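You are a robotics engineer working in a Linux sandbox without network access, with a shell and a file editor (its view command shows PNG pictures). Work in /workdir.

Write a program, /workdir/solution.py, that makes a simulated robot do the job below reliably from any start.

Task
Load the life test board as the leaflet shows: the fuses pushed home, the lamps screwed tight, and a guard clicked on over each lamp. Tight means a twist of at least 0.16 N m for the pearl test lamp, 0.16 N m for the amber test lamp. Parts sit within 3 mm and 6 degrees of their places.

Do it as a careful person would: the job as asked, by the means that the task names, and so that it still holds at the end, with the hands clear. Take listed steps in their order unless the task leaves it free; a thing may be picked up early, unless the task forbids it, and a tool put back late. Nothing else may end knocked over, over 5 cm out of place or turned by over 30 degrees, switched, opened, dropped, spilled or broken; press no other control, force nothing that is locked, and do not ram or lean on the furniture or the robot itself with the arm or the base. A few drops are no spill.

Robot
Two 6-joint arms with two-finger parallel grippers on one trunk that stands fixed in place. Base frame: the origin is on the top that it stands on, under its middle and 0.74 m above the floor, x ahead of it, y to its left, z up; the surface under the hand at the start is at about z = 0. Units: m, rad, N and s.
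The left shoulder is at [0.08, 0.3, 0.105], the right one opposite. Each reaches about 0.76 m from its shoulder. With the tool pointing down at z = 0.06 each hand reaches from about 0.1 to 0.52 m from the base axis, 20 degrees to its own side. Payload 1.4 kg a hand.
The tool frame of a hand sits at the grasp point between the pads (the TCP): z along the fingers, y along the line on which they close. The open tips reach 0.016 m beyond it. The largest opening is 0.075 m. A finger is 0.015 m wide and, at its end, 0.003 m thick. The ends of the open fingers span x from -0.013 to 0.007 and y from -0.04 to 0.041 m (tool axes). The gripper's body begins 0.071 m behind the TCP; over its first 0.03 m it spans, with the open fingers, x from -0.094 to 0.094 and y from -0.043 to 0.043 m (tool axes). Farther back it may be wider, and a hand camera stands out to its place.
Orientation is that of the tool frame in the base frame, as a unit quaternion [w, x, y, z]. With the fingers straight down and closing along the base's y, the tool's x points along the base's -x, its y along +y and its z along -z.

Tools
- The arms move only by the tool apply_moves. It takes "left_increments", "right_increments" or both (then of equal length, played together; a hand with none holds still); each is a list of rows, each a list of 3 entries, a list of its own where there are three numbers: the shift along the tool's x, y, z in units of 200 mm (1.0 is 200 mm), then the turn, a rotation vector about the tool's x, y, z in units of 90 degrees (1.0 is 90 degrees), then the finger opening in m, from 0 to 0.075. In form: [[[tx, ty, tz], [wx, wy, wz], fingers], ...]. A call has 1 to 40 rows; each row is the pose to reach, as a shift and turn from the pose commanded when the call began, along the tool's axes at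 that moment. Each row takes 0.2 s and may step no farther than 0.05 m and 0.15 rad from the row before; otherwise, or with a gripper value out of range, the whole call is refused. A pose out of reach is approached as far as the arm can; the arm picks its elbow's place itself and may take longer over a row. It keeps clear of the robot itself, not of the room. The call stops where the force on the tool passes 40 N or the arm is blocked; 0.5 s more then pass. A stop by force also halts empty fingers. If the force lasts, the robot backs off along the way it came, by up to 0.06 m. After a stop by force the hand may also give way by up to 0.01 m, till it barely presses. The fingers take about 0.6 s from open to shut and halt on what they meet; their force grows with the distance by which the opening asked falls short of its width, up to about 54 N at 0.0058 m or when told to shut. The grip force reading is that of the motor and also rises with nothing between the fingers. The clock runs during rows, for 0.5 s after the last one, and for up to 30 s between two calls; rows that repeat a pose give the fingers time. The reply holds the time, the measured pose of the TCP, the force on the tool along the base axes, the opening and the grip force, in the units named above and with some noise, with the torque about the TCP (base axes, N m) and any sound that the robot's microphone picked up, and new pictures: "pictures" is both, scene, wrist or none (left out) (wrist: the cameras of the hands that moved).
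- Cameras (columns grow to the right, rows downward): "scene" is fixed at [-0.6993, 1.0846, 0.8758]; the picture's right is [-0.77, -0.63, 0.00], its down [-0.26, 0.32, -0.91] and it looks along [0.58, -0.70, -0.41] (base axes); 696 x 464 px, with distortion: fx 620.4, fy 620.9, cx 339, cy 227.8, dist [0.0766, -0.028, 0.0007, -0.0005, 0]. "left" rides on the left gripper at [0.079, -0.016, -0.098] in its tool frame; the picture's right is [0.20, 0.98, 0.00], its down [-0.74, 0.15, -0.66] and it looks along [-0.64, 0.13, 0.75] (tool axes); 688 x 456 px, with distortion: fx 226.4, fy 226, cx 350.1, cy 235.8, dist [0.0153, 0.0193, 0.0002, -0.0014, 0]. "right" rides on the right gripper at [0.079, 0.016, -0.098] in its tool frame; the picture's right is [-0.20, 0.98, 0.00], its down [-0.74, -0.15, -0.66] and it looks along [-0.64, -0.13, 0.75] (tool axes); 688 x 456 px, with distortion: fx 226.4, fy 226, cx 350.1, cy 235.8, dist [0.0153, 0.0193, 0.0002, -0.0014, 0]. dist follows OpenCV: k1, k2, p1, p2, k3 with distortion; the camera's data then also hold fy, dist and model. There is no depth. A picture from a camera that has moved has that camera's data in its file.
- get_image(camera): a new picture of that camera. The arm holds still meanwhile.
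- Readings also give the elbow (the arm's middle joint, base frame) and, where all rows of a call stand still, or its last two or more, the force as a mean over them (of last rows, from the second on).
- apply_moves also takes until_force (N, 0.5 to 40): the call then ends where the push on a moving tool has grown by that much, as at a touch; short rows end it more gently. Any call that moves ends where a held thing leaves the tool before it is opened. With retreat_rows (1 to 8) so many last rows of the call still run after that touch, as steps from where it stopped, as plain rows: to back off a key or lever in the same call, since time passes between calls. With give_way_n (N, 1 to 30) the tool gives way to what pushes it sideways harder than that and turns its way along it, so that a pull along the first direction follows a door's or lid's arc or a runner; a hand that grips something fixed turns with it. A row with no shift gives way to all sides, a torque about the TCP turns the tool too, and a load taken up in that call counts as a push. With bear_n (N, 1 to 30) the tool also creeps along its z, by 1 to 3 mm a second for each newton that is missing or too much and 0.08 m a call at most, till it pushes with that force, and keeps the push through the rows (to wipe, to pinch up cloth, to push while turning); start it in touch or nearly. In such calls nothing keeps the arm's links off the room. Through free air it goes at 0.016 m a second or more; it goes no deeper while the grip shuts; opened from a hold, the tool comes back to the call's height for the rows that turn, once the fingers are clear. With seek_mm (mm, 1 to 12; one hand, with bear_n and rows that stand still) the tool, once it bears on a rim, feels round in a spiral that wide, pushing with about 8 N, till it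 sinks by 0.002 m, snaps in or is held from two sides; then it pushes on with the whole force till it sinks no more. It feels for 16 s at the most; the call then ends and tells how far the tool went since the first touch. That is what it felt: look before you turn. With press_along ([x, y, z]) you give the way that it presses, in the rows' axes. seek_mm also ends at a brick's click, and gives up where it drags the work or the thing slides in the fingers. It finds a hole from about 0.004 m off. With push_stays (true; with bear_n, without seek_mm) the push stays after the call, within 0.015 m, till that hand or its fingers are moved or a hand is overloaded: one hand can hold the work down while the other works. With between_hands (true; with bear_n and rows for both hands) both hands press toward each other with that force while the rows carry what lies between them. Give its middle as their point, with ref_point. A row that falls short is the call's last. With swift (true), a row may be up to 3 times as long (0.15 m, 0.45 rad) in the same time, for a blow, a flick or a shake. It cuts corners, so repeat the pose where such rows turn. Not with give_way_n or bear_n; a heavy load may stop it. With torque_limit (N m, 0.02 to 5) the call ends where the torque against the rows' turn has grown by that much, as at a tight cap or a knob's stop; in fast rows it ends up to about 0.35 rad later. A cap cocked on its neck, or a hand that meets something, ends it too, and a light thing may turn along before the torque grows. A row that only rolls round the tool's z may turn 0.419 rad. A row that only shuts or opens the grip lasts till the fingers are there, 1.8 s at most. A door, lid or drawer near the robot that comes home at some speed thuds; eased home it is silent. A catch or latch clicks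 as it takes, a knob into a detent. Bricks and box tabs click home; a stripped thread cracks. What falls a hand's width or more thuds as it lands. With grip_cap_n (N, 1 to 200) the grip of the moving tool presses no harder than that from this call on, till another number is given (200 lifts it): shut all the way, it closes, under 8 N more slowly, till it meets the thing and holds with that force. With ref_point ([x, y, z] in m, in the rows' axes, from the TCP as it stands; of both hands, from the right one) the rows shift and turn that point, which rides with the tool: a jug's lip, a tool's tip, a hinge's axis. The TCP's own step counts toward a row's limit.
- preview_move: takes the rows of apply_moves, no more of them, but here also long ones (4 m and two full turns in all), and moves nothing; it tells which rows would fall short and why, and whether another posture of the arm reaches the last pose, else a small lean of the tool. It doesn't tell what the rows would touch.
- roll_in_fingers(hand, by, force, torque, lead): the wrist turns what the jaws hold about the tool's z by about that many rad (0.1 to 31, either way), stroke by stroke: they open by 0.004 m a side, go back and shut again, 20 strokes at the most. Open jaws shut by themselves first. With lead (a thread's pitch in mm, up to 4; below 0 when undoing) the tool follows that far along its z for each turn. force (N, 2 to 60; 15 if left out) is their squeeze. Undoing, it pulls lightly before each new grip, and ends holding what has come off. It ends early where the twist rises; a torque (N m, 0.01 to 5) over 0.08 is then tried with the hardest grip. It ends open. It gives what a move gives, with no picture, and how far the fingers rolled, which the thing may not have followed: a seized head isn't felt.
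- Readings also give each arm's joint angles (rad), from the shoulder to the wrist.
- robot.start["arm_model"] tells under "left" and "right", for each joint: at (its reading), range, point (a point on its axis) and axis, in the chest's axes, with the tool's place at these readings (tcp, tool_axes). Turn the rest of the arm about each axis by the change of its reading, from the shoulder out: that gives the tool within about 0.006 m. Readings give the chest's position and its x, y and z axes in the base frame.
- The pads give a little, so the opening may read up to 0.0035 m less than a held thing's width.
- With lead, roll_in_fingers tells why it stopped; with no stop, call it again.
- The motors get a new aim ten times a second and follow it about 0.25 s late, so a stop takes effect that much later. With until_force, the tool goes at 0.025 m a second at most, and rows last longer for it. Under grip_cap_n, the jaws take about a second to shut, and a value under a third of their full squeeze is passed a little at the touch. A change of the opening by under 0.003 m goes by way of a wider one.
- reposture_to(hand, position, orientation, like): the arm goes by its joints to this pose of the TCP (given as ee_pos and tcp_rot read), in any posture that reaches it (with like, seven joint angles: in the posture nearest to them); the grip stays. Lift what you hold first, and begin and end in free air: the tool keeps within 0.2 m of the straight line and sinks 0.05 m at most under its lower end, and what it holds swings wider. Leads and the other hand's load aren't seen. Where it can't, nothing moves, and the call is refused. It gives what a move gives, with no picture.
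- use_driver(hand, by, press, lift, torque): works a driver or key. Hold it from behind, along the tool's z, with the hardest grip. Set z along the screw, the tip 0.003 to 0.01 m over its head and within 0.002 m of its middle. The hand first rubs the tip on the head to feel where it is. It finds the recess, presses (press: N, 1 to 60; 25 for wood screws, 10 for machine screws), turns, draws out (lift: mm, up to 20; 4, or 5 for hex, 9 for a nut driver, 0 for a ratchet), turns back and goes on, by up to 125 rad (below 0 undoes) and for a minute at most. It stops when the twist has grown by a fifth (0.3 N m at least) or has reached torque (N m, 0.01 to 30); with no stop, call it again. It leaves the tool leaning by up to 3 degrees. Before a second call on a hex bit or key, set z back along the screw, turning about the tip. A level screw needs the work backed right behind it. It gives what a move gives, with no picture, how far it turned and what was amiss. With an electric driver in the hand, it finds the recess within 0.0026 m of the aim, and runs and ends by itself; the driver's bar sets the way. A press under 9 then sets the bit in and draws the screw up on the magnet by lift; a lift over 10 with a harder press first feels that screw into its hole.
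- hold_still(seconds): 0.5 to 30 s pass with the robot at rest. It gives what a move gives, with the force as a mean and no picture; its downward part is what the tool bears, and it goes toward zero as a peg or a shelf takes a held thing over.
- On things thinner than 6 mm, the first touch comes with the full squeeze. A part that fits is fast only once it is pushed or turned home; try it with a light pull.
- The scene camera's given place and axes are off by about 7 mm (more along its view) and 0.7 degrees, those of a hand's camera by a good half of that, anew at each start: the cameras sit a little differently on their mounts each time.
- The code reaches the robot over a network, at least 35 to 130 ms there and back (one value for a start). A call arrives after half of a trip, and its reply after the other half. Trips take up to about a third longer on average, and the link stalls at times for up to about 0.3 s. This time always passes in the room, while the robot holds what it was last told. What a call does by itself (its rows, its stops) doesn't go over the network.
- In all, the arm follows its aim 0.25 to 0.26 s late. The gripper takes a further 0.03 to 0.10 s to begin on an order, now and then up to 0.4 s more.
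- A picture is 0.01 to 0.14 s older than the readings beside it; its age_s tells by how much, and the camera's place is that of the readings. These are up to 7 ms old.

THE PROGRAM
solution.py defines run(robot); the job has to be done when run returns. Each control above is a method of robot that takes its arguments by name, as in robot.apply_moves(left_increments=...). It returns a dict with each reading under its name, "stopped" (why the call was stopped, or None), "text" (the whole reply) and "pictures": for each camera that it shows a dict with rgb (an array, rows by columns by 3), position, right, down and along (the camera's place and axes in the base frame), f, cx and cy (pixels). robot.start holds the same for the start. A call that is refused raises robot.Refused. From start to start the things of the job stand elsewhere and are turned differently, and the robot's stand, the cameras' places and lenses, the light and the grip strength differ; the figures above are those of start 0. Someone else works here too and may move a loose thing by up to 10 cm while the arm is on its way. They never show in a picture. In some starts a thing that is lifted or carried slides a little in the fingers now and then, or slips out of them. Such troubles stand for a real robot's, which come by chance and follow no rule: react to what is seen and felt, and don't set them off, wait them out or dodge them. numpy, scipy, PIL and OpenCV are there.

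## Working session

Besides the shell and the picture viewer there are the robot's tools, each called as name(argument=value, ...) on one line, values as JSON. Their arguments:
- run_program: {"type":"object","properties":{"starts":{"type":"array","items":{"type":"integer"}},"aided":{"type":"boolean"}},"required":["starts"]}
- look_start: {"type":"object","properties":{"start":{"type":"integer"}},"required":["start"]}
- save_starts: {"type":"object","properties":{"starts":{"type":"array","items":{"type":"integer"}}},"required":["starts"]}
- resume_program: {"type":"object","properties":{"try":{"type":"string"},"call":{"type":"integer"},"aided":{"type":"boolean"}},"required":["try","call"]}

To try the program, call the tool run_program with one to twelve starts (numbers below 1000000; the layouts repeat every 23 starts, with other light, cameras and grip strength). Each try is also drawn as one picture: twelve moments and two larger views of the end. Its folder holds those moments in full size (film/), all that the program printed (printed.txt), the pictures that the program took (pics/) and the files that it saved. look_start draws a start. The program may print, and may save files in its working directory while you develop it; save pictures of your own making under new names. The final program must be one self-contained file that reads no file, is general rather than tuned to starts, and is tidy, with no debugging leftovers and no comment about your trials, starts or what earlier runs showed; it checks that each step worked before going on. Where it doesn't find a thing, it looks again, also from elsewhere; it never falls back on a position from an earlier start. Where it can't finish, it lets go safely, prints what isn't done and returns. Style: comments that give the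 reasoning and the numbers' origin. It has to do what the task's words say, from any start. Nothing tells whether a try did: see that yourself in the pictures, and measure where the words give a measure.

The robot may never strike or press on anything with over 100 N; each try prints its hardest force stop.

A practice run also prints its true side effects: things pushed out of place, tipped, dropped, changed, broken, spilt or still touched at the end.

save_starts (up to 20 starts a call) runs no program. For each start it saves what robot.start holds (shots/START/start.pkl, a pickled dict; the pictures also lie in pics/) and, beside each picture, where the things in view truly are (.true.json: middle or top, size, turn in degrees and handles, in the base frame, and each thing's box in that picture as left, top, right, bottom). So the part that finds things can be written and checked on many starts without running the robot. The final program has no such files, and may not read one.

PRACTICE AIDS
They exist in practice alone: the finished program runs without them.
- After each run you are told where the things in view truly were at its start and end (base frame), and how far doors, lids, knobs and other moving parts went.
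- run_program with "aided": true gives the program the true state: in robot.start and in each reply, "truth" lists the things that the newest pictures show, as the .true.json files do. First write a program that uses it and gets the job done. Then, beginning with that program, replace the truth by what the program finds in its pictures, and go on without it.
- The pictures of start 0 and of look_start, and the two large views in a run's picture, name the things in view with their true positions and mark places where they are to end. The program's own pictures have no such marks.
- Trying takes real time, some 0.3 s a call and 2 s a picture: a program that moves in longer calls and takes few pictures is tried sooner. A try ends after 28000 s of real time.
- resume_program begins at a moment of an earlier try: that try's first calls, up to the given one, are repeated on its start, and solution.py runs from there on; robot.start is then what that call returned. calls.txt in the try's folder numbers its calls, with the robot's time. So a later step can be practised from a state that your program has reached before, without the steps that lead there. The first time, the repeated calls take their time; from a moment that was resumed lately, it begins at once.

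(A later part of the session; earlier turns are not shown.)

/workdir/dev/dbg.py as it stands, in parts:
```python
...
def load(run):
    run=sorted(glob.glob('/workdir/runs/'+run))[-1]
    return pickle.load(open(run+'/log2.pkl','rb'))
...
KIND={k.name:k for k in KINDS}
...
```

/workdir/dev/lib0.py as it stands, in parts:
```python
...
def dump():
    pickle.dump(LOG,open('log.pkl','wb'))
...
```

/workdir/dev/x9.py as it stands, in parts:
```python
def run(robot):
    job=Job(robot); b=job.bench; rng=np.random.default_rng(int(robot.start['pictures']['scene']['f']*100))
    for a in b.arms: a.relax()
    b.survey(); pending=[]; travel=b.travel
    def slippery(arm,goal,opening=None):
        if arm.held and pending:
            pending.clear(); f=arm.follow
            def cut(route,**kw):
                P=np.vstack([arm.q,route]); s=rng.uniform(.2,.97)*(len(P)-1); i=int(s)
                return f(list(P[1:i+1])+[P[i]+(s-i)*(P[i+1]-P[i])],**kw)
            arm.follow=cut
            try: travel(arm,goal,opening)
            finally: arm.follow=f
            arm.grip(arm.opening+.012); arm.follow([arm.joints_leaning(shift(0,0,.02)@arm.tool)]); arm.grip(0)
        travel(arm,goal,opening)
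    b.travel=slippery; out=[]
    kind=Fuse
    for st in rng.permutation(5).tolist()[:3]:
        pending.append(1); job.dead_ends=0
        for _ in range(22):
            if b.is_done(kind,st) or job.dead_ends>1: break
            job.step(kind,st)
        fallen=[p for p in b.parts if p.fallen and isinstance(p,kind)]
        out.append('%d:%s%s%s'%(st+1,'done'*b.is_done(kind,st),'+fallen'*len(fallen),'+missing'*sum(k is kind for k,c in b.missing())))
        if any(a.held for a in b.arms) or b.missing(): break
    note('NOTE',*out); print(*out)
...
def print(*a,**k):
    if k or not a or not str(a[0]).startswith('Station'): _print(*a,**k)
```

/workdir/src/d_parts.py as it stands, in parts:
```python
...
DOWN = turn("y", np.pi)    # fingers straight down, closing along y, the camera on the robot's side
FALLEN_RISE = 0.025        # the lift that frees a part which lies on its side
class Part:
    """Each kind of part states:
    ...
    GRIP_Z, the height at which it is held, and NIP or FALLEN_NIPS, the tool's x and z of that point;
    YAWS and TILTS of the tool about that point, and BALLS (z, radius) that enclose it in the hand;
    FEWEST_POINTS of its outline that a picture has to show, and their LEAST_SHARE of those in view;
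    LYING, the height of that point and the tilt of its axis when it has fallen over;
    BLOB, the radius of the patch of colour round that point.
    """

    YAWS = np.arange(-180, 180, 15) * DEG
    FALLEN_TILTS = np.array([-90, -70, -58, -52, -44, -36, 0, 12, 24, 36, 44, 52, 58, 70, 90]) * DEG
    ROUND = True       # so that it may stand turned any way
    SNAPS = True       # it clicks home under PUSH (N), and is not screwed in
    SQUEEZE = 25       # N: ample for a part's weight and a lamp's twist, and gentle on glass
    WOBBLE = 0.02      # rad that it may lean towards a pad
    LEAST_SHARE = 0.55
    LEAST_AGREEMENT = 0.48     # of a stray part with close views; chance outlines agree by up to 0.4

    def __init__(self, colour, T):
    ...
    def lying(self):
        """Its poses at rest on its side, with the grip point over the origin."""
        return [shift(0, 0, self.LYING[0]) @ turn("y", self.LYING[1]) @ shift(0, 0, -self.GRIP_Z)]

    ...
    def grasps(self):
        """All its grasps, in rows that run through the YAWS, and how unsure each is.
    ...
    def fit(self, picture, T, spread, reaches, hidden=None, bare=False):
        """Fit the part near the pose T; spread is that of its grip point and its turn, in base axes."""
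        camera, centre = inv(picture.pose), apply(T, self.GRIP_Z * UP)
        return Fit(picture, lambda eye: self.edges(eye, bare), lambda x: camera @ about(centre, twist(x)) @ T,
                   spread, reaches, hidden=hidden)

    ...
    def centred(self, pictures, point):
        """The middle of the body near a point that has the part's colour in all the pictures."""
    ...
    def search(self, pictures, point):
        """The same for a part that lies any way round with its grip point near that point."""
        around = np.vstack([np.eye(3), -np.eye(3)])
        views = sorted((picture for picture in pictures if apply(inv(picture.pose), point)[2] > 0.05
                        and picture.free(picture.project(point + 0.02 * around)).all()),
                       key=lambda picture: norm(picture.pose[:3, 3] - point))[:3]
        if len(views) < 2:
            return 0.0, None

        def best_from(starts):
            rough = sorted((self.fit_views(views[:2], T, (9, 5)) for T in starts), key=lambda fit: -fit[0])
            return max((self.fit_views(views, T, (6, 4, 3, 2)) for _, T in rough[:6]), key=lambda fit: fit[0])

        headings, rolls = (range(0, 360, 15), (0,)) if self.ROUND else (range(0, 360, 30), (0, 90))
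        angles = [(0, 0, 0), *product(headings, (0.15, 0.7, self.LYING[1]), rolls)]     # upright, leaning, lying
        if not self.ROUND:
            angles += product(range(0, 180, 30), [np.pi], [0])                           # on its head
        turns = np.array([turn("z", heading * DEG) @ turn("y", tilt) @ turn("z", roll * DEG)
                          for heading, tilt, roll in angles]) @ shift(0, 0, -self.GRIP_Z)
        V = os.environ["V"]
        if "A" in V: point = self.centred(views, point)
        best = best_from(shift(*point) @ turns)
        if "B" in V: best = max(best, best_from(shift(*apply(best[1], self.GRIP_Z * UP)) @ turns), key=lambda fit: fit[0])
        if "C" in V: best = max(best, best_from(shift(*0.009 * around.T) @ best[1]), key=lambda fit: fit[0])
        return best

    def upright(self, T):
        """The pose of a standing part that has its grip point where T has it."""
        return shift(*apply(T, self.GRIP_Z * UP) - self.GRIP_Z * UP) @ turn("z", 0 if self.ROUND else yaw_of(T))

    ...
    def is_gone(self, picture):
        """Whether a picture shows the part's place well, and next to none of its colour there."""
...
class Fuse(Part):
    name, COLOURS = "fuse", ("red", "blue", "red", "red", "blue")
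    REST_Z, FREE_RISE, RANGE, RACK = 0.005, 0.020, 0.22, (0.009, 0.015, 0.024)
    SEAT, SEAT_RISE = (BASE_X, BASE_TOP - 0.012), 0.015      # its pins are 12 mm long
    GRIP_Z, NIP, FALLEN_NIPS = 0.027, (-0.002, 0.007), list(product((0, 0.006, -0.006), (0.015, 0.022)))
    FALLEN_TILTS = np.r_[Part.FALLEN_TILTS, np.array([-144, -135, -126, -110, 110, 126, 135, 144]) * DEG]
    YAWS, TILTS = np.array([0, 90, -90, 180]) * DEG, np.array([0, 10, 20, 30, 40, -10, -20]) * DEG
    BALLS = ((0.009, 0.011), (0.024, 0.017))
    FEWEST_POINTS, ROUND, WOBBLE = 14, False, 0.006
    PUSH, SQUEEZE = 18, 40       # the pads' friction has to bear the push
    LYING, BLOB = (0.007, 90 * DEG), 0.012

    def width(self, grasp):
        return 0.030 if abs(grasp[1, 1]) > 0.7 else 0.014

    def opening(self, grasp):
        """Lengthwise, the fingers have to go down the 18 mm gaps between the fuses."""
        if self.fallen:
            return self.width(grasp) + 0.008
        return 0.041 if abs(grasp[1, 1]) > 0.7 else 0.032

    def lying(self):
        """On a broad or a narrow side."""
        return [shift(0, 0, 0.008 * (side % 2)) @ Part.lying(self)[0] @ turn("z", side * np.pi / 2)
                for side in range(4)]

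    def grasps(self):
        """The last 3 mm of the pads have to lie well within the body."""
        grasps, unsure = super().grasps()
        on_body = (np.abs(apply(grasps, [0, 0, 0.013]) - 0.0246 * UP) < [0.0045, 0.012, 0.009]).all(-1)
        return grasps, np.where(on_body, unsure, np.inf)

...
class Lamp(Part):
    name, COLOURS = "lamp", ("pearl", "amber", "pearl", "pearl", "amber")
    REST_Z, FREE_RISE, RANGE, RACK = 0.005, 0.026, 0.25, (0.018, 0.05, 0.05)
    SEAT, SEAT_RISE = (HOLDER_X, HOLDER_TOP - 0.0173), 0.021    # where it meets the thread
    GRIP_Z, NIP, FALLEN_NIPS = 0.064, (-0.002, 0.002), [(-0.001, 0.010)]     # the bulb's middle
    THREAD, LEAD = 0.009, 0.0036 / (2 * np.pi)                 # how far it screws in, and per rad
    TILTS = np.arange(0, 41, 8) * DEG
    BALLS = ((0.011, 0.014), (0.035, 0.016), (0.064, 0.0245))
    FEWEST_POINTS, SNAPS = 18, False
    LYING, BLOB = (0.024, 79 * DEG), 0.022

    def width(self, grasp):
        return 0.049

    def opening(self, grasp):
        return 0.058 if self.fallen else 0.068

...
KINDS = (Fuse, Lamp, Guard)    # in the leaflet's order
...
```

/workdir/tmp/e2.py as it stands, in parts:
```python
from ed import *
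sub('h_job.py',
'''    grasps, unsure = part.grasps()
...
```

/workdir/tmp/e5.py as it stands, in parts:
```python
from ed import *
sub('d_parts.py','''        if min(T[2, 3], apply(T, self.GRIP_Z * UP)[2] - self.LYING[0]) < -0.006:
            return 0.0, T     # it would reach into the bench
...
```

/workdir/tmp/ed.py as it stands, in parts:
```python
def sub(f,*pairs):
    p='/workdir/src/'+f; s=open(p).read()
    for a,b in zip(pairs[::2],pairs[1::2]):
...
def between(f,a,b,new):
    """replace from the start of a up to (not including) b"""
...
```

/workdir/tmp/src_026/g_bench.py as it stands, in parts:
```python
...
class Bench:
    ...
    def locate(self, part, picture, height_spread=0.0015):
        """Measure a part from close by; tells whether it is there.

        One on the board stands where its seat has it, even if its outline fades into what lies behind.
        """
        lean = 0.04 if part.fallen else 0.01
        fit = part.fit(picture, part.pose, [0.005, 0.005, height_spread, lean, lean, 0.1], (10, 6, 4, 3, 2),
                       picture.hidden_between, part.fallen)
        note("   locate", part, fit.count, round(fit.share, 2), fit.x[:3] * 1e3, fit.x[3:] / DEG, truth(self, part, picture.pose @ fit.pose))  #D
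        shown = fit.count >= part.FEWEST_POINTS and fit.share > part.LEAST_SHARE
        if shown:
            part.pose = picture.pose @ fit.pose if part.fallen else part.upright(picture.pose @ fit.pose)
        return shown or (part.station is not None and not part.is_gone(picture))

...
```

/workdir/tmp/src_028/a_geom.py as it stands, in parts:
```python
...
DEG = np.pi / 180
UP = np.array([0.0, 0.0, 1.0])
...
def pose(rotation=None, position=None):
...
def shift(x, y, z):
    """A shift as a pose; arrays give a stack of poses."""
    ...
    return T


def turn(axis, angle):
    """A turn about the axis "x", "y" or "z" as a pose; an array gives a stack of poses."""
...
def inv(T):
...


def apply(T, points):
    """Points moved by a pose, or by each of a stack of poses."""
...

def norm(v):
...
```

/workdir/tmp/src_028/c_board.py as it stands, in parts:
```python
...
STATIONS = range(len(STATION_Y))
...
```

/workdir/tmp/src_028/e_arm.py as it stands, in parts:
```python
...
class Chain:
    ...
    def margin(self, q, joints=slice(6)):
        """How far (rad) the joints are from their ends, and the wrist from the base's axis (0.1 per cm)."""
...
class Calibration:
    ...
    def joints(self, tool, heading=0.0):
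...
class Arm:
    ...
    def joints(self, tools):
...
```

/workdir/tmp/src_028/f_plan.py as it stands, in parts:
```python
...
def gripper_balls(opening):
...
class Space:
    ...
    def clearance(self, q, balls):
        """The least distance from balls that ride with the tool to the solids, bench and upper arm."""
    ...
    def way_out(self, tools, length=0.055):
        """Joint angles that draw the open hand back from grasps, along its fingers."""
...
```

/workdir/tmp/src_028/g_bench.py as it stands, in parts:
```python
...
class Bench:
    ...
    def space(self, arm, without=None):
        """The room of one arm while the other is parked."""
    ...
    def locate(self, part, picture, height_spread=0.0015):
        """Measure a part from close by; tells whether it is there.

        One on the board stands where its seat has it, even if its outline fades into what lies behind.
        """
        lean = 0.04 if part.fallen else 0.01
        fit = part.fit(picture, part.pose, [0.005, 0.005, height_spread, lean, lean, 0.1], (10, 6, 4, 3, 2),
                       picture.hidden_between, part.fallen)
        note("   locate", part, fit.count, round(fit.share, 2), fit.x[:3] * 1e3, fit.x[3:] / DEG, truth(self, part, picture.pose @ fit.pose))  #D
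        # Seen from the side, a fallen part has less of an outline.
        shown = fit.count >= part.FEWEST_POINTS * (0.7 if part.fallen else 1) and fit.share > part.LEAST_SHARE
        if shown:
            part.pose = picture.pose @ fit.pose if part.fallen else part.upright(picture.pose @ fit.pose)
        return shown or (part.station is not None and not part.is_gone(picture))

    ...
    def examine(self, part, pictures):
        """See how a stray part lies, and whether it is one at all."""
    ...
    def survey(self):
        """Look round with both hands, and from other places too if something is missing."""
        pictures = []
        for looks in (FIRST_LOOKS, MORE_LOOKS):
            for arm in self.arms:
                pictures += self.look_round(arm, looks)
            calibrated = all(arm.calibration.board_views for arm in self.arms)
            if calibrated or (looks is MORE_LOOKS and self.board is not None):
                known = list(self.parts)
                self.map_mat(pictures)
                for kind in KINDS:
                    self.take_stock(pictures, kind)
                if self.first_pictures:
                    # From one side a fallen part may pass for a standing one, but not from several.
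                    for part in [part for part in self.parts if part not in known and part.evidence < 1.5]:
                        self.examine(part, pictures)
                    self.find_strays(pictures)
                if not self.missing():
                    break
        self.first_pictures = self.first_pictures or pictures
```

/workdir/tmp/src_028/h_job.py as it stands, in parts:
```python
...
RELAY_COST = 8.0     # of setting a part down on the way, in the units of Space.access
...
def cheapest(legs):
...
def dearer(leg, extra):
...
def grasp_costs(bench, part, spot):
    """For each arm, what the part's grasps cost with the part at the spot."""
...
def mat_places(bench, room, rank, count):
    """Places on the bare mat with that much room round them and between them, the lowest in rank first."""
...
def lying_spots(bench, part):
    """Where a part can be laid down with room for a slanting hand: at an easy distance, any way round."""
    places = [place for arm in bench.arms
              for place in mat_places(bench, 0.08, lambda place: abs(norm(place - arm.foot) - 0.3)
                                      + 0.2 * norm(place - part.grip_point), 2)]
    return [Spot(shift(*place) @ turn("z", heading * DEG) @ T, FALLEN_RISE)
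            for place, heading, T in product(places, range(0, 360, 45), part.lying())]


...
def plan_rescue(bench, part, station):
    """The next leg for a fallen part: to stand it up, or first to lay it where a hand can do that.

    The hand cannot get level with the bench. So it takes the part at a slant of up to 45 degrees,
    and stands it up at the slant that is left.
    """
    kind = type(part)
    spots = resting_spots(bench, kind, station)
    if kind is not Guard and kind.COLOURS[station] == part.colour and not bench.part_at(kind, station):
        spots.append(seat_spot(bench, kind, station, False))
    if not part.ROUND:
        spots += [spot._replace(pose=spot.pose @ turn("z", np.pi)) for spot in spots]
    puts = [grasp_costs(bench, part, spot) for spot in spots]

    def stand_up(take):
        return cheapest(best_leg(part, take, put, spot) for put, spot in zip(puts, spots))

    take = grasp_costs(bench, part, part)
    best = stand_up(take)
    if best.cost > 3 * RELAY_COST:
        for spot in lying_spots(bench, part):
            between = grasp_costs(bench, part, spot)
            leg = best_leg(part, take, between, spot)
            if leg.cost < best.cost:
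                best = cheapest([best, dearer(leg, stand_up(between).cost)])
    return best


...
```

```bash
cat /tmp/bash_jobs.1000/06b5f4f38413/stdout
```

```text
100 105
100 108
4 021_start25 amber 0  |   0.93 e0.6 t+0 |   0.92 e0.6 t+0 | * 0.92 e3.9 t+12 4.9s
13 021_start32 red 93  |   0.93 e0.8 t+0 |   0.93 e0.8 t+0 | * 0.76 e12.6 t-6 6.3s
17 021_start33 red 13  | * 0.59 e9.1 t+7 | * 0.87 e22.6 t-10 | * 0.50 e9.0 t+7 5.3s
46 024_start25 pearl 0  | * 0.85 e5.2 t+15 |   0.84 e1.2 t+3 |   0.85 e1.2 t+3 6.4s
56 024_start37 pearl 0  | * 0.72 e14.6 t+7 | * 0.72 e14.6 t+7 | * 0.72 e14.6 t+7 7.3s
62 025_start37 pearl 0  | * 0.73 e15.1 t+7 | * 0.73 e15.2 t+7 | * 0.73 e15.1 t+7 4.6s
69 028_start92 red 90  |   0.86 e1.4 t-2 |   0.85 e1.4 t-2 | * 0.87 e2.4 t-8 6.9s
99 105
101 108
4 021_start25 amber 0  |   0.93 e0.6 t+0 |   0.92 e0.6 t+0 | * 0.92 e3.9 t+12 3.6s
11 021_start31 amber 69  |   0.88 e0.6 t-1 | * 0.67 e10.1 t+26 |   0.88 e0.6 t-1 3.2s
13 021_start32 red 93  |   0.93 e0.8 t+0 |   0.93 e0.8 t+0 | * 0.76 e12.6 t-6 3.5s
17 021_start33 red 13  |   0.94 e0.6 t+1 | * 0.87 e22.6 t-10 |   0.92 e0.9 t+2 3.0s
41 023_start37 black 90  |   0.69 e1.2 t+0 | * 0.32 e13.2 t+12 | * 0.31 e13.2 t+13 3.1s
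56 024_start37 pearl 0  | * 0.72 e14.6 t+7 | * 0.72 e14.6 t+7 | * 0.72 e14.6 t+7 4.0s
62 025_start37 pearl 0  | * 0.73 e16.2 t+11 | * 0.73 e15.2 t+7 | * 0.73 e16.2 t+11 5.2s
69 028_start92 red 90  |   0.86 e1.4 t-2 |   0.90 e2.3 t-7 | * 0.88 e2.4 t-8 5.5s
```

```bash
cd /workdir/tmp && cat > e6.py <<'E'
from ed import *
between('d_parts.py','        V = os.environ','    def upright(self, T):','''        _, best = max((best_from(shift(*at) @ turns) for at in (point, self.centred(views, point))),
                      key=lambda fit: fit[0])
        return best_from([best, *shift(*0.009 * around.T) @ best])     # it may have caught on an inner edge

''')
sub('d_parts.py','rough[:6]','rough[:7]')
sub('g_bench.py','''        One on the board stands where its seat has it, even if its outline fades into what lies behind.
''','''        One on the board stands where its seat has it, even if its outline fades into what lies behind,
        and a fallen one lies as it was examined, even if other things hide most of it from here.
''',
'''        # Seen from the side, a fallen part has less of an outline.
        shown = fit.count >= part.FEWEST_POINTS * (0.7 if part.fallen else 1) and fit.share > part.LEAST_SHARE
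''','''        shown = fit.count >= part.FEWEST_POINTS and fit.share > part.LEAST_SHARE
''',
'(part.station is not None and not part.is_gone(picture))','((part.station is not None or part.fallen) and not part.is_gone(picture))',
'''                    # From one side a fallen part may pass for a standing one, but not from several.
                    for part in [part for part in self.parts if part not in known and part.evidence < 1.5]:
                        self.examine(part, pictures)
''','''                    # A fallen part may pass for a standing one: a round one from one side, a fuse from any.
                    for part in [part for part in self.parts if part not in known]:
                        if part.evidence < 1.5 or not part.ROUND:
                            self.examine(part, pictures)
''')
E
python3 e6.py
cat > ex2.py <<'E'
exec(open('/workdir/dev/dbg.py').read())
import copy
B=pickle.load(open('/workdir/tmp/benches.pkl','rb')); D=pickle.load(open('/workdir/tmp/exam.pkl','rb')); out=[]
for i,d in enumerate(D):
    if d['tilt']<5: continue
    kind=next(k for k in KINDS if d['colour'] in k.COLOURS)
    for p in d['pics']: p.rgb=p.rgb.astype(np.float32)
    part=kind(d['colour'],None); a,T=part.search(d['pics'],d['g']+[.004,-.004,.01]); d['pics']=None
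    b=copy.deepcopy(B[0]); b.board=d['board']; b.parts=[]; b.leaflet=[]
    for name,col,P,st in d['parts']:
        o=KIND[name](col,P); o.station=st; o.done=st is not None
        if col!=d['colour'] or norm((o.grip_point-d['g'])[:2])>.022: b.parts.append(o)
    b.bare_mat=[np.array([x,y,0]) for x in np.arange(.09,.45,.03) for y in np.arange(-.6,.6,.03)]
    part.pose=T; part.waiting=True; part.rise=FALLEN_RISE; b.parts.append(part); st=[s for s in STATIONS if kind.COLOURS[s]==part.colour][0]
    leg=plan_rescue(b,part,st); out.append((b,part,st))
    e=norm(apply(T,[0,0,{'fuse':.018,'lamp':.044,'guard':.057}[kind.name]])-d['c'])*1e3
    print(len(out)-1,d['run'],d['colour'],(d['c']*1e3).round(),d['tilt'],'%.2f e%.1f'%(a,e),'cost %.1f'%leg.cost,flush=True)
pickle.dump(out,open('fallen.pkl','wb'))
E
OMP_NUM_THREADS=1 python3 ex2.py | paste - -
```

```text
0 020_start23 blue [ 143. -213.    7.] 90 1.00 e1.2 cost inf	1 021_start25 red [194. 224.  24.] 90 0.99 e0.7 cost 21.4
2 021_start25 black [124. 615.  28.] 94 0.61 e0.9 cost 27.2	3 021_start26 red [ 238. -300.   15.] 90 0.99 e0.9 cost 9.3
4 021_start30 red [201.  94.   7.] 90 0.94 e0.9 cost 36.7	5 021_start30 amber [396. 115.  20.] 78 0.91 e0.7 cost 14.5
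6 021_start30 black [191. 391.  28.] 94 0.69 e0.8 cost 11.7	7 021_start31 red [ 262. -253.   29.] 90 0.94 e1.2 cost inf
8 021_start31 amber [199. -90.  25.] 69 0.88 e0.5 cost 4.7	9 021_start31 black [376. -35.  29.] 90 0.59 e0.9 cost inf
10 021_start32 red [ 294. -276.   39.] 93 0.93 e0.8 cost 45.4	11 021_start32 amber [ 283. -222.   52.] 103 0.83 e1.2 cost 16.4
12 021_start32 black [345.  92.  28.] 94 0.64 e0.7 cost 12.0	13 021_start33 red [181. -88.  18.] 13 0.99 e0.7 cost 1.5
14 021_start33 amber [ 392. -394.   24.] 90 0.87 e0.7 cost 5.6	15 023_start25 red [197. 223.  24.] 90 0.96 e0.7 cost 12.7
16 023_start26 red [ 207. -284.    7.] 90 0.94 e0.9 cost 42.1	17 023_start26 amber [ 501. -119.   20.] 78 0.92 e0.8 cost 11.8
18 023_start30 red [209.  66.  18.] 180 0.87 e1.7 cost 57.9	19 023_start30 amber [305. 138.  42.] 78 0.86 e0.5 cost 8.0
20 023_start31 red [ 197. -319.   15.] 90 0.98 e1.2 cost inf	21 023_start31 amber [ 258. -248.   42.] 78 0.83 e1.3 cost 22.3
22 023_start31 black [175.  59.  28.] 94 0.62 e1.3 cost 19.6	23 023_start35 red [ 222. -313.   18.] 180 0.84 e1.7 cost inf
24 023_start35 amber [ 280. -156.   42.] 78 0.81 e0.7 cost 11.0	25 023_start36 red [171. -49.   7.] 90 0.83 e1.0 cost 34.6
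26 023_start36 black [239. 426.  62.] 42 0.87 e3.2 cost 3.7	27 023_start37 red [210.  62.   7.] 90 0.80 e1.1 cost 32.6
28 023_start37 amber [318. 162.  42.] 78 0.89 e0.6 cost inf	29 023_start37 black [111. 410.  29.] 90 0.69 e1.2 cost inf
30 023_start38 red [189.  34.   7.] 90 0.93 e1.1 cost 37.8	31 028_start104 red [ 211. -289.    7.] 90 0.95 e0.8 cost inf
32 028_start106 red [226. -17.   9.] 73 0.83 e1.0 cost 23.5	33 028_start106 red [ 355. -208.   30.] 90 0.79 e0.6 cost inf
34 028_start109 red [ 233. -122.   18.] 180 0.79 e1.5 cost inf	35 028_start113 red [203.  89.  18.] 180 0.64 e1.5 cost 60.7
36 028_start114 red [146. 151.   7.] 90 0.91 e0.5 cost 35.3	37 028_start92 red [ 234. -328.   29.] 90 0.85 e1.4 cost inf
38 028_start95 red [ 194. -292.   15.] 90 0.83 e0.8 cost inf	
```

```bash
cd /workdir/tmp && cat > t_g.py <<'E'
exec(open('/workdir/dev/dbg.py').read())
F=pickle.load(open('fallen.pkl','rb'))
for s in (0,7,9,20,23,28,29,31,33,34,37,38):
  b,p,st=F[s]; G,C=p.grasps(); take=grasp_costs(b,p,p)
  print(s,p,(p.grip_point*1e3).round(),'on board',(apply(inv(b.board),p.grip_point)[:2]*1e3).round(),'axis',p.pose[:3,2].round(2),[int(np.isfinite(t).sum()) for t in take.values()])
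  rows=[]
  for arm in b.arms:
    sp=b.space(arm,p)
    for i,j in zip(*np.nonzero(np.isfinite(C)&((p.pose@G)[...,2,2]<-.5))):
            T=p.pose@G[i,j]; op=p.opening(G[i,j])
            lift=arm.joints(shift(0,0,np.linspace(0,p.rise+.003,3))@T); wo=sp.way_out(T)
            if min(arm.chain.margin(lift).min(),arm.chain.margin(wo).min())<.025: continue
            c1,c2=sp.clearance(lift,gripper_balls(op-.012)).min(),sp.clearance(wo,gripper_balls(op)).min()
            rows.append((min(c1,c2),c1,c2,arm,sp,T,op,wo,lift))
  for c,c1,c2,arm,sp,T,op,wo,lift in sorted(rows,key=lambda r:-r[0])[:1]:
      balls=gripper_balls(op); k=np.argmin([sp.clearance(np.vstack([wo,lift]),x[None]).min() for x in balls])
      print('     ',arm.hand,'z',T[:3,2].round(2),'x',T[:2,0].round(1),'clear %.1f %.1f'%(c1*1e3,c2*1e3),'ball',balls[k]*1e3)
E
OMP_NUM_THREADS=1 python3 t_g.py
```

```text
0 blue fuse [ 151. -212.    7.] on board [-146.   -8.] axis [1.   0.04 0.01] [0, 0]
      right z [ 0.    0.03 -1.  ] x [-1. -0.] clear -2.3 -4.0 ball [  3.  23. -14.   4.]
7 red fuse [ 254. -252.   30.] on board [-31. -41.] axis [-0.99  0.11  0.03] [0, 0]
      right z [ 0.32 -0.03 -0.95] x [-0.9  0.1] clear 3.8 -1.7 ball [ -3. -21.  14.   2.]
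9 guard [361. -82.  29.] on board [ 74. 130.] axis [-0.3  -0.95  0.  ] [0, 0]
      left z [ 0.47 -0.15 -0.87] x [0.3 1. ] clear -18.3 -14.5 ball [-76.  24. -90.  25.]
20 red fuse [ 197. -311.   16.] on board [ -88. -101.] axis [-0.02  1.    0.01] [0, 13]
      right z [-0.01  0.01 -1.  ] x [-0.  1.] clear 7.1 7.0 ball [  4. -14.   0.   3.]
23 red fuse [ 222. -313.   11.] on board [ -88. -119.] axis [-0.03  0.03 -1.  ] [0, 0]
      right z [ 0.11 -0.55 -0.83] x [-0.2  0.8] clear -2.5 1.0 ball [  4. -13.  14.   2.]
28 amber lamp [300. 157.  47.] on board [ 5. 40.] axis [-0.94 -0.27  0.23] [0, 0]
      left z [-0.22 -0.06 -0.97] x [-0.9 -0.3] clear -2.0 -2.0 ball [-10.  31.   7.   2.]
29 guard [ 93. 362.  29.] on board [-181.  263.] axis [-0.33 -0.94  0.01] [0, 0]
      left z [ 0.4   0.62 -0.68] x [0.1 0.7] clear -48.1 -46.2 ball [ -8.  24. -90.  25.]
31 red fuse [ 219. -288.    8.] on board [-91. -94.] axis [0.99 0.16 0.  ] [0, 0]
      right z [ 0.01 -0.02 -1.  ] x [-1.  -0.2] clear -2.9 -2.9 ball [  85.    0. -108.   32.]
33 red fuse [ 355. -216.   30.] on board [  28. -336.] axis [ 0.03 -1.   -0.03] [0, 0]
      right z [ 0.    0.83 -0.56] x [-0.1  0.6] clear -14.3 -10.8 ball [  3. -23. -14.   4.]
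34 red fuse [ 233. -123.   10.] on board [ -74. -125.] axis [-0.03  0.01 -1.  ] [1, 1]
      right z [ 0.56  0.09 -0.83] x [-0.8 -0.1] clear 2.8 2.2 ball [ -3. -21.  14.   2.]
37 red fuse [ 243. -327.   31.] on board [ -52. -123.] axis [1.   0.02 0.04] [0, 0]
      right z [ 0.04 -0.01 -1.  ] x [-1. -0.] clear 1.9 -1.6 ball [ -3. -21.  14.   2.]
38 red fuse [ 185. -294.   16.] on board [-148.  -96.] axis [-0.97 -0.24 -0.  ] [0, 0]
      right z [-0.57 -0.14 -0.81] x [-0.8 -0.2] clear -1.2 -3.0 ball [ 4. 14.  0.  3.]
```

```bash
cd /workdir/tmp && cat > e7.py <<'E'
from ed import *
sub('d_parts.py',
'''    FALLEN_TILTS = np.r_[Part.FALLEN_TILTS, np.array([-144, -135, -126, -110, 110, 126, 135, 144]) * DEG]
''','''    FALLEN_TILTS = np.r_[Part.FALLEN_TILTS, np.kron([-DEG, DEG], [100, 112, 126, 135, 144, 160, 180])]
''',
'''np.array([-90, -70, -58, -52, -44, -36, 0, 12, 24, 36, 44, 52, 58, 70, 90]) * DEG''',
'''np.r_[0, 12, 24, np.kron([-1, 1], [36, 44, 52, 58, 70, 80, 90])] * DEG''',
'self.width(grasp) + 0.008','self.width(grasp) + 0.006',
'''        """On a broad or a narrow side."""
        return [shift(0, 0, 0.008 * (side % 2)) @ Part.lying(self)[0] @ turn("z", side * np.pi / 2)
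                for side in range(4)]
''','''        """On a broad side, a narrow side or its head."""
        sides = shift(0, 0, np.array([0, 0.008, 0.008, 0])) @ super().lying()[0] @ turn("z", self.YAWS)
        return [*sides, shift(0, 0, 0.0368) @ DOWN]
''',
'[(-0.001, 0.010)]     #','[(-0.001, 0.010), (-0.001, 0.013)]     #',
'0.058 if self.fallen','0.056 if self.fallen')
sub('h_job.py','''                best = cheapest([best, dearer(leg, stand_up(between).cost)])
''','''                # In the open it is better off even if it has to be turned over once more.
                best = cheapest([best, dearer(leg, min(stand_up(between).cost, 20 * RELAY_COST))])
''')
E
python3 e7.py; cat > t_h.py <<'E'
exec(open('/workdir/dev/dbg.py').read())
F=pickle.load(open('fallen.pkl','rb'))
for s in (0,7,20,23,28,31,33,34,37,38,18,35,4,16):
  b,p,st=F[s]; t=time.time(); leg=plan_rescue(b,p,st)
  print(s,p,'%.1f'%leg.cost,'%.1fs'%(time.time()-t),*([leg.arm.hand,(p.pose@leg.grasp)[:3,2].round(2),(leg.spot.pose[:3,3]*1e3).round(),leg.spot.pose[:3,2].round(1),(leg.spot.pose@leg.grasp)[:3,2].round(2),(apply(leg.grasp,[0,0,.016])*1e3).round()] if np.isfinite(leg.cost) else []))
E
OMP_NUM_THREADS=1 python3 t_h.py
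```

```text
0 blue fuse inf 8.4s
7 red fuse inf 8.0s
20 red fuse inf 5.5s
23 red fuse inf 5.0s
28 amber lamp 25.1 1.8s left [ 0.46 -0.07 -0.88] [307. 278.  32.] [0. 0. 1.] [ 0.74  0.27 -0.62] [ 3.  1. 63.]
31 red fuse inf 4.9s
33 red fuse inf 4.7s
34 red fuse 84.8 4.7s left [ 0.68  0.11 -0.73] [259. 521.   7.] [-0.7  0.7  0. ] [-0.5   0.5  -0.71] [ 0.  0. 19.]
37 red fuse inf 4.9s
38 red fuse inf 4.7s
18 red fuse 57.6 5.3s left [ 0.51 -0.48 -0.71] [371. 589.   7.] [ 0.7 -0.7  0. ] [ 0.5  -0.5  -0.71] [-1.  0. 28.]
35 red fuse 60.1 4.6s right [ 0.65 -0.17 -0.74] [ 191. -409.    7.] [0.7 0.7 0. ] [ 0.5   0.5  -0.71] [ 1. -0. 28.]
4 red fuse 35.8 4.8s right [-0.08  0.13 -0.99] [ 117. -150.    7.] [-1.  0.  0.] [ 0.17  0.   -0.98] [ 1. -0. 27.]
16 red fuse 38.0 5.8s right [-0.13 -0.14 -0.98] [ 207. -570.    7.] [-1.  0.  0.] [-0.17  0.   -0.98] [ 1. -0. 27.]
```

```bash
cd /workdir/tmp && cat > t_h2.py <<'E'
exec(open('/workdir/dev/dbg.py').read())
F=pickle.load(open('fallen.pkl','rb')); B=pickle.load(open('benches.pkl','rb'))
for s in (7,20,37,23):
  b,p,st=F[s]; take=grasp_costs(b,p,p); print(s,[int(np.isfinite(t).sum()) for t in take.values()],b.board[:2,3],[(apply(x.pose,p.GRIP_Z*UP)[:2]*1e3).round().tolist() for x in lying_spots(b,p)[::40]])
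for b in B: print(b.board[:2,3],[(apply(x.pose,p.GRIP_Z*UP)[:2]*1e3).round().tolist() for x in lying_spots(b,p)[::40]])
E
OMP_NUM_THREADS=1 python3 t_h2.py
```

```text
7 [0, 3] [ 0.2857 -0.2113] [[360.0, 270.0], [360.0, 360.0], [210.0, 300.0], [330.0, 270.0]]
20 [0, 18] [ 0.2857 -0.2112] [[360.0, 270.0], [360.0, 360.0], [210.0, 300.0], [330.0, 270.0]]
37 [0, 0] [ 0.2959 -0.204 ] [[360.0, 240.0], [360.0, 330.0], [120.0, -600.0], [120.0, -510.0]]
23 [0, 12] [ 0.3084 -0.1928] [[360.0, 330.0], [330.0, 420.0], [210.0, 330.0], [420.0, 270.0]]
[ 0.3099 -0.1925] [[360.0, 340.0], [300.0, 400.0], [0.0, -590.0], [60.0, -650.0]]
[0.2976 0.1167] [[0.0, 580.0], [60.0, 640.0], [330.0, -500.0], [390.0, -440.0]]
[0.3015 0.0055] [[210.0, 550.0], [120.0, 580.0], [270.0, -530.0], [180.0, -590.0]]
[ 0.3113 -0.086 ] [[300.0, 460.0], [210.0, 490.0], [210.0, -560.0], [120.0, -590.0]]
[0.301  0.1514] [[120.0, 580.0], [30.0, 610.0], [360.0, -350.0], [330.0, -440.0]]
[0.3014 0.1352] [[90.0, 610.0], [0.0, 580.0], [300.0, -440.0], [360.0, -380.0]]
```

```bash
cd /workdir/tmp && cat > e8.py <<'E'
from ed import *
sub('h_job.py','''    places = [place for arm in bench.arms
              for place in mat_places(bench, 0.08, lambda''','''    places = [place for arm, room in product(bench.arms, (0.08, 0.035))
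              for place in mat_places(bench, room, lambda''')
E
python3 e8.py; sed -i 's/for s in (0,7.*/for s in (7,20,23):/' t_h.py; OMP_NUM_THREADS=1 python3 t_h.py; cd ..; sed -i "s/'done'\*b.is_done(kind,st)/'done'*int(b.is_done(kind,st))/; s/int(robot.start\['pictures'\]\['scene'\]\['f'\]\*100)/int(np.sum(robot.start['pictures']['scene']['rgb']))/; s/uniform(.2,.97)/uniform(.05,.97)/; s/range(22)/range(16)/" dev/x9.py; dev/mk.sh x9.py
```

```text
7 red fuse 50.4 11.1s right [ 0.15 -0.01 -0.99] [ 117. -600.    7.] [-1.  0.  0.] [ 0.17  0.   -0.98] [ 2. -0. 33.]
20 red fuse 33.4 9.4s right [-0.01  0.01 -1.  ] [ 117. -600.   15.] [-1.  0.  0.] [ 0.  0. -1.] [-0. -1. 27.]
23 red fuse 226.2 10.6s right [ 0.05 -0.3  -0.95] [ 90. -90.  37.] [-0. -0. -1.] [-0.24  0.24 -0.94] [-0. -6. 26.]
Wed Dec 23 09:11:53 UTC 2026
```

run_program(starts=[114,106,109,111,113,92], aided=true)

```text
start 114: the program ran to its end; ended at 537 s after 234 calls; force stops 0; side effects: none; picture: runs/029_start114/film.png
truly, at the start (base frame, m): red fuse middle [0.195, 0.171, 0.023], turned -95.0 degrees; blue fuse middle [0.188, 0.076, 0.023], turned -95.0 degrees; red fuse middle [0.192, 0.123, 0.023], turned -95.0 degrees; red fuse middle [0.184, 0.028, 0.023], turned -95.0 degrees; blue fuse middle [0.199, 0.219, 0.023], turned -95.0 degrees; pearl test lamp middle [0.274, -0.226, 0.049], turned -72.0 degrees; pearl test lamp middle [0.333, -0.167, 0.049], turned -72.0 degrees; pearl test lamp middle [0.203, -0.25, 0.049], turned -72.0 degrees; amber test lamp middle [0.25, -0.154, 0.049], turned -72.0 degrees; wire guard middle [0.116, 0.476, 0.057], turned -108.0 degrees; wire guard middle [0.188, 0.352, 0.057], turned -99.0 degrees; wire guard middle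 [0.277, 0.54, 0.057], turned -53.0 degrees; wire guard middle [0.297, 0.437, 0.057], turned -111.0 degrees; wire guard middle [0.398, 0.491, 0.057], turned -88.0 degrees; leaflet middle [0.57, 0.201, 0.133], turned -81.0 degrees; lamp holding block middle [0.262, -0.19, 0.012], turned -72.0 degrees
truly, at the end (base frame, m): red fuse middle [0.264, 0.31, 0.042], turned -90.0 degrees; blue fuse middle [0.356, -0.379, 0.015], turned 45.0 degrees; red fuse middle [0.191, 0.123, 0.023], turned -95.0 degrees; red fuse middle [0.207, 0.301, 0.007], turned -85.0 degrees; blue fuse middle [0.199, 0.219, 0.023], turned -95.0 degrees; pearl test lamp middle [0.274, -0.226, 0.049], turned -72.0 degrees; amber test lamp middle [0.179, -0.178, 0.049], turned -72.0 degrees; pearl test lamp middle [0.333, -0.167, 0.049], turned -72.0 degrees; pearl test lamp middle [0.203, -0.25, 0.049], turned -72.0 degrees; amber test lamp middle [0.25, -0.154, 0.049], turned -72.0 degrees; wire guard middle [0.116, 0.476, 0.057], turned -108.0 degrees; wire guard middle [0.188, 0.352, 0.057], turned -99.0 degrees; wire guard middle [0.277, 0.54, 0.057], turned -53.0 degrees; wire guard middle [0.297, 0.437, 0.057], turned -111.0 degrees; wire guard middle [0.398, 0.491, 0.057], turned -88.0 degrees; lamp holding block middle [0.262, -0.19, 0.012], turned -72.0 degrees
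1:done+fallen 5:+fallen+missing

start 106: the program ran to its end; ended at 598 s after 211 calls; force stops 3, the hardest at 44 N; side effects: lt fuse4 is still touched; picture: runs/029_start106/film.png
truly, at the start (base frame, m): red fuse middle [0.169, 0.072, 0.023], turned -82.0 degrees; blue fuse middle [0.182, -0.024, 0.023], turned -82.0 degrees; red fuse middle [0.175, 0.024, 0.023], turned -82.0 degrees; red fuse middle [0.188, -0.071, 0.023], turned -82.0 degrees; pearl test lamp middle [0.292, -0.262, 0.049], turned -77.0 degrees; amber test lamp middle [0.202, -0.205, 0.049], turned -77.0 degrees; pearl test lamp middle [0.356, -0.208, 0.049], turned -77.0 degrees; pearl test lamp middle [0.219, -0.279, 0.049], turned -77.0 degrees; amber test lamp middle [0.275, -0.188, 0.049], turned -77.0 degrees; wire guard middle [0.157, 0.49, 0.057], turned -67.0 degrees; wire guard middle [0.196, 0.394, 0.057], turned -53.0 degrees; wire guard middle [0.325, 0.504, 0.057], turned -110.0 degrees; wire guard middle [0.304, 0.374, 0.057], turned -84.0 degrees; wire guard middle [0.387, 0.416, 0.057], turned -96.0 degrees; leaflet middle [0.54, 0.212, 0.133], turned -88.0 degrees; lamp holding block middle [0.283, -0.225, 0.012], turned -77.0 degrees
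truly, at the end (base frame, m): red fuse middle [0.165, 0.07, 0.023], turned -80.0 degrees; blue fuse middle [0.18, -0.024, 0.023], turned -81.0 degrees; red fuse middle [0.173, 0.023, 0.023], turned -81.0 degrees; red fuse middle [0.187, -0.071, 0.023], turned -81.0 degrees; blue fuse middle [0.199, 0.114, 0.041], turned -76.0 degrees; pearl test lamp middle [0.292, -0.262, 0.049], turned -77.0 degrees; amber test lamp middle [0.202, -0.205, 0.049], turned -77.0 degrees; pearl test lamp middle [0.356, -0.208, 0.049], turned -77.0 degrees; pearl test lamp middle [0.219, -0.279, 0.049], turned -77.0 degrees; amber test lamp middle [0.275, -0.188, 0.049], turned -77.0 degrees; wire guard middle [0.157, 0.49, 0.057], turned -67.0 degrees; wire guard middle [0.196, 0.394, 0.057], turned -54.0 degrees; wire guard middle [0.325, 0.504, 0.057], turned -110.0 degrees; wire guard middle [0.304, 0.374, 0.057], turned -84.0 degrees; wire guard middle [0.387, 0.416, 0.057], turned -96.0 degrees; fuse holding strip middle [0.172, 0.024, 0.009], turned -81.0 degrees
2:+fallen 4:+fallen

start 109: the program ran to its end; ended at 356 s after 201 calls; force stops 0; side effects: lt fuse1 is still touched; picture: runs/029_start109/film.png
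truly, at the start (base frame, m): red fuse middle [0.184, -0.01, 0.023], turned -85.0 degrees; blue fuse middle [0.192, -0.106, 0.023], turned -85.0 degrees; red fuse middle [0.188, -0.058, 0.023], turned -85.0 degrees; red fuse middle [0.195, -0.154, 0.023], turned -85.0 degrees; blue fuse middle [0.18, 0.038, 0.023], turned -85.0 degrees; pearl test lamp middle [0.387, -0.349, 0.049], turned -75.0 degrees; amber test lamp middle [0.295, -0.295, 0.049], turned -75.0 degrees; pearl test lamp middle [0.45, -0.293, 0.049], turned -75.0 degrees; pearl test lamp middle [0.315, -0.368, 0.049], turned -75.0 degrees; amber test lamp middle [0.368, -0.275, 0.049], turned -75.0 degrees; wire guard middle [0.147, 0.389, 0.057], turned -111.0 degrees; wire guard middle [0.129, 0.154, 0.057], turned -84.0 degrees; wire guard middle [0.251, 0.398, 0.057], turned -115.0 degrees; wire guard middle [0.216, 0.257, 0.057], turned -120.0 degrees; wire guard middle [0.355, 0.33, 0.057], turned -91.0 degrees; lamp holding block middle [0.378, -0.312, 0.012], turned -75.0 degrees
truly, at the end (base frame, m): red fuse middle [0.184, -0.01, 0.023], turned -85.0 degrees; blue fuse middle [0.19, -0.11, 0.042], turned -86.0 degrees; red fuse middle [0.188, -0.058, 0.023], turned -85.0 degrees; red fuse middle [0.195, -0.154, 0.023], turned -85.0 degrees; blue fuse middle [0.18, 0.038, 0.023], turned -85.0 degrees; pearl test lamp middle [0.387, -0.349, 0.049], turned -75.0 degrees; amber test lamp middle [0.295, -0.295, 0.049], turned -75.0 degrees; pearl test lamp middle [0.45, -0.293, 0.049], turned -75.0 degrees; pearl test lamp middle [0.315, -0.368, 0.049], turned -75.0 degrees; amber test lamp middle [0.368, -0.275, 0.049], turned -75.0 degrees; wire guard middle [0.147, 0.389, 0.057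], turned -111.0 degrees; wire guard middle [0.129, 0.154, 0.057], turned -84.0 degrees; wire guard middle [0.251, 0.398, 0.057], turned -115.0 degrees; wire guard middle [0.216, 0.257, 0.057], turned -120.0 degrees; wire guard middle [0.355, 0.33, 0.057], turned -91.0 degrees; fuse holding strip middle [0.188, -0.058, 0.009], turned -85.0 degrees
5:+fallen

start 111: the program ran to its end; ended at 573 s after 325 calls; force stops 0; side effects: none; picture: runs/029_start111/film.png
truly, at the start (base frame, m): red fuse middle [0.184, -0.073, 0.023], turned -91.0 degrees; blue fuse middle [0.183, -0.169, 0.023], turned -91.0 degrees; red fuse middle [0.183, -0.121, 0.023], turned -91.0 degrees; red fuse middle [0.182, -0.217, 0.023], turned -91.0 degrees; blue fuse middle [0.185, -0.025, 0.023], turned -91.0 degrees; pearl test lamp middle [0.399, -0.475, 0.049], turned -101.0 degrees; amber test lamp middle [0.34, -0.386, 0.049], turned -101.0 degrees; pearl test lamp middle [0.48, -0.453, 0.049], turned -101.0 degrees; pearl test lamp middle [0.325, -0.46, 0.049], turned -101.0 degrees; amber test lamp middle [0.414, -0.401, 0.049], turned -101.0 degrees; wire guard middle [0.182, 0.27, 0.057], turned -88.0 degrees; wire guard middle [0.083, 0.097, 0.057], turned -61.0 degrees; wire guard middle [0.346, 0.306, 0.057], turned -91.0 degrees; wire guard middle [0.294, 0.193, 0.057], turned -55.0 degrees; lamp holding block middle [0.406, -0.438, 0.012], turned -101.0 degrees; small parts crate middle [0.62, 0.38, 0.045], turned -91.0 degrees
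truly, at the end (base frame, m): red fuse middle [0.184, -0.071, 0.023], turned -91.0 degrees; blue fuse middle [0.264, -0.26, 0.042], turned -90.0 degrees; red fuse middle [0.264, -0.18, 0.042], turned 90.0 degrees; red fuse middle [0.264, -0.1, 0.042], turned -90.0 degrees; blue fuse middle [0.185, -0.023, 0.023], turned -91.0 degrees; pearl test lamp middle [0.399, -0.475, 0.049], turned -101.0 degrees; amber test lamp middle [0.34, -0.386, 0.049], turned -101.0 degrees; pearl test lamp middle [0.48, -0.453, 0.049], turned -101.0 degrees; pearl test lamp middle [0.325, -0.46, 0.049], turned -101.0 degrees; amber test lamp middle [0.414, -0.401, 0.049], turned -101.0 degrees; wire guard middle [0.182, 0.27, 0.057], turned -88.0 degrees; wire guard middle [0.083, 0.097, 0.057], turned -61.0 degrees; wire guard middle [0.346, 0.306, 0.057], turned -91.0 degrees; wire guard middle [0.205, 0.157, 0.057], turned -86.0 degrees; wire guard middle [0.294, 0.193, 0.057], turned -55.0 degrees; fuse holding strip middle [0.184, -0.119, 0.009], turned -91.0 degrees
4:done 5:done 3:done

start 113: the program ran to its end; ended at 377 s after 168 calls; force stops 0; side effects: lt fuse3 is still touched; picture: runs/029_start113/film.png
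truly, at the start (base frame, m): red fuse middle [0.189, 0.24, 0.023], turned -100.0 degrees; blue fuse middle [0.172, 0.146, 0.023], turned -100.0 degrees; red fuse middle [0.181, 0.193, 0.023], turned -100.0 degrees; red fuse middle [0.164, 0.098, 0.023], turned -100.0 degrees; blue fuse middle [0.198, 0.287, 0.023], turned -100.0 degrees; pearl test lamp middle [0.239, -0.216, 0.049], turned -101.0 degrees; amber test lamp middle [0.18, -0.127, 0.049], turned -101.0 degrees; pearl test lamp middle [0.32, -0.193, 0.049], turned -101.0 degrees; pearl test lamp middle [0.166, -0.202, 0.049], turned -101.0 degrees; amber test lamp middle [0.254, -0.141, 0.049], turned -101.0 degrees; wire guard middle [0.099, 0.442, 0.057], turned -63.0 degrees; wire guard middle [0.33, 0.56, 0.057], turned -101.0 degrees; wire guard middle [0.302, 0.437, 0.057], turned -82.0 degrees; wire guard middle [0.396, 0.422, 0.057], turned -74.0 degrees; leaflet middle [0.572, 0.206, 0.133], turned -90.0 degrees; lamp holding block middle [0.247, -0.179, 0.012], turned -101.0 degrees
truly, at the end (base frame, m): red fuse middle [0.188, 0.24, 0.023], turned -102.0 degrees; blue fuse middle [0.17, 0.146, 0.023], turned -101.0 degrees; red fuse middle [0.179, 0.193, 0.023], turned -101.0 degrees; red fuse middle [0.22, 0.103, 0.007], turned 179.0 degrees; blue fuse middle [0.198, 0.287, 0.023], turned -102.0 degrees; pearl test lamp middle [0.239, -0.216, 0.049], turned -101.0 degrees; amber test lamp middle [0.18, -0.127, 0.049], turned -101.0 degrees; pearl test lamp middle [0.32, -0.193, 0.049], turned -101.0 degrees; pearl test lamp middle [0.166, -0.202, 0.049], turned -101.0 degrees; amber test lamp middle [0.254, -0.141, 0.049], turned -101.0 degrees; wire guard middle [0.099, 0.442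, 0.057], turned -63.0 degrees; wire guard middle [0.33, 0.56, 0.057], turned -101.0 degrees; wire guard middle [0.302, 0.437, 0.057], turned -82.0 degrees; wire guard middle [0.396, 0.422, 0.057], turned -74.0 degrees; fuse holding strip middle [0.179, 0.193, 0.009], turned -101.0 degrees; lamp holding block middle [0.247, -0.179, 0.012], turned -101.0 degrees
4:+missing

start 92: the program ran to its end; ended at 354 s after 169 calls; force stops 0; side effects: none; picture: runs/029_start92/film.png
truly, at the start (base frame, m): red fuse middle [0.187, -0.103, 0.023], turned -86.0 degrees; blue fuse middle [0.193, -0.199, 0.023], turned -86.0 degrees; red fuse middle [0.19, -0.151, 0.023], turned -86.0 degrees; red fuse middle [0.197, -0.247, 0.023], turned -86.0 degrees; blue fuse middle [0.184, -0.056, 0.023], turned -86.0 degrees; pearl test lamp middle [0.395, -0.558, 0.049], turned -78.0 degrees; amber test lamp middle [0.306, -0.499, 0.049], turned -78.0 degrees; pearl test lamp middle [0.461, -0.505, 0.049], turned -78.0 degrees; pearl test lamp middle [0.322, -0.573, 0.049], turned -78.0 degrees; amber test lamp middle [0.379, -0.483, 0.049], turned -78.0 degrees; wire guard middle [0.113, 0.084, 0.057], turned -99.0 degrees; wire guard middle [0.208, 0.101, 0.057], turned -67.0 degrees; wire guard middle [0.21, 0.205, 0.057], turned -88.0 degrees; wire guard middle [0.414, 0.091, 0.057], turned -108.0 degrees; small parts crate middle [0.62, 0.28, 0.045], turned -91.0 degrees; lamp holding block middle [0.387, -0.521, 0.012], turned -78.0 degrees
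truly, at the end (base frame, m): red fuse middle [0.187, -0.103, 0.023], turned -86.0 degrees; blue fuse middle [0.193, -0.199, 0.023], turned -86.0 degrees; red fuse middle [0.224, -0.254, 0.015], turned -105.0 degrees; red fuse middle [0.197, -0.247, 0.023], turned -86.0 degrees; blue fuse middle [0.184, -0.056, 0.023], turned -86.0 degrees; pearl test lamp middle [0.395, -0.558, 0.049], turned -78.0 degrees; amber test lamp middle [0.306, -0.499, 0.049], turned -78.0 degrees; pearl test lamp middle [0.322, -0.573, 0.049], turned -78.0 degrees; amber test lamp middle [0.379, -0.483, 0.049], turned -78.0 degrees; wire guard middle [0.113, 0.084, 0.057], turned -99.0 degrees; wire guard middle [0.208, 0.101, 0.057], turned -67.0 degrees; wire guard middle [0.21, 0.205, 0.057], turned -88.0 degrees; wire guard middle [0.298, 0.085, 0.057], turned -107.0 degrees; wire guard middle [0.414, 0.091, 0.057], turned -108.0 degrees; fuse holding strip middle [0.19, -0.151, 0.009], turned -86.0 degrees; lamp holding block middle [0.387, -0.521, 0.012], turned -78.0 degrees
4:+missing
```

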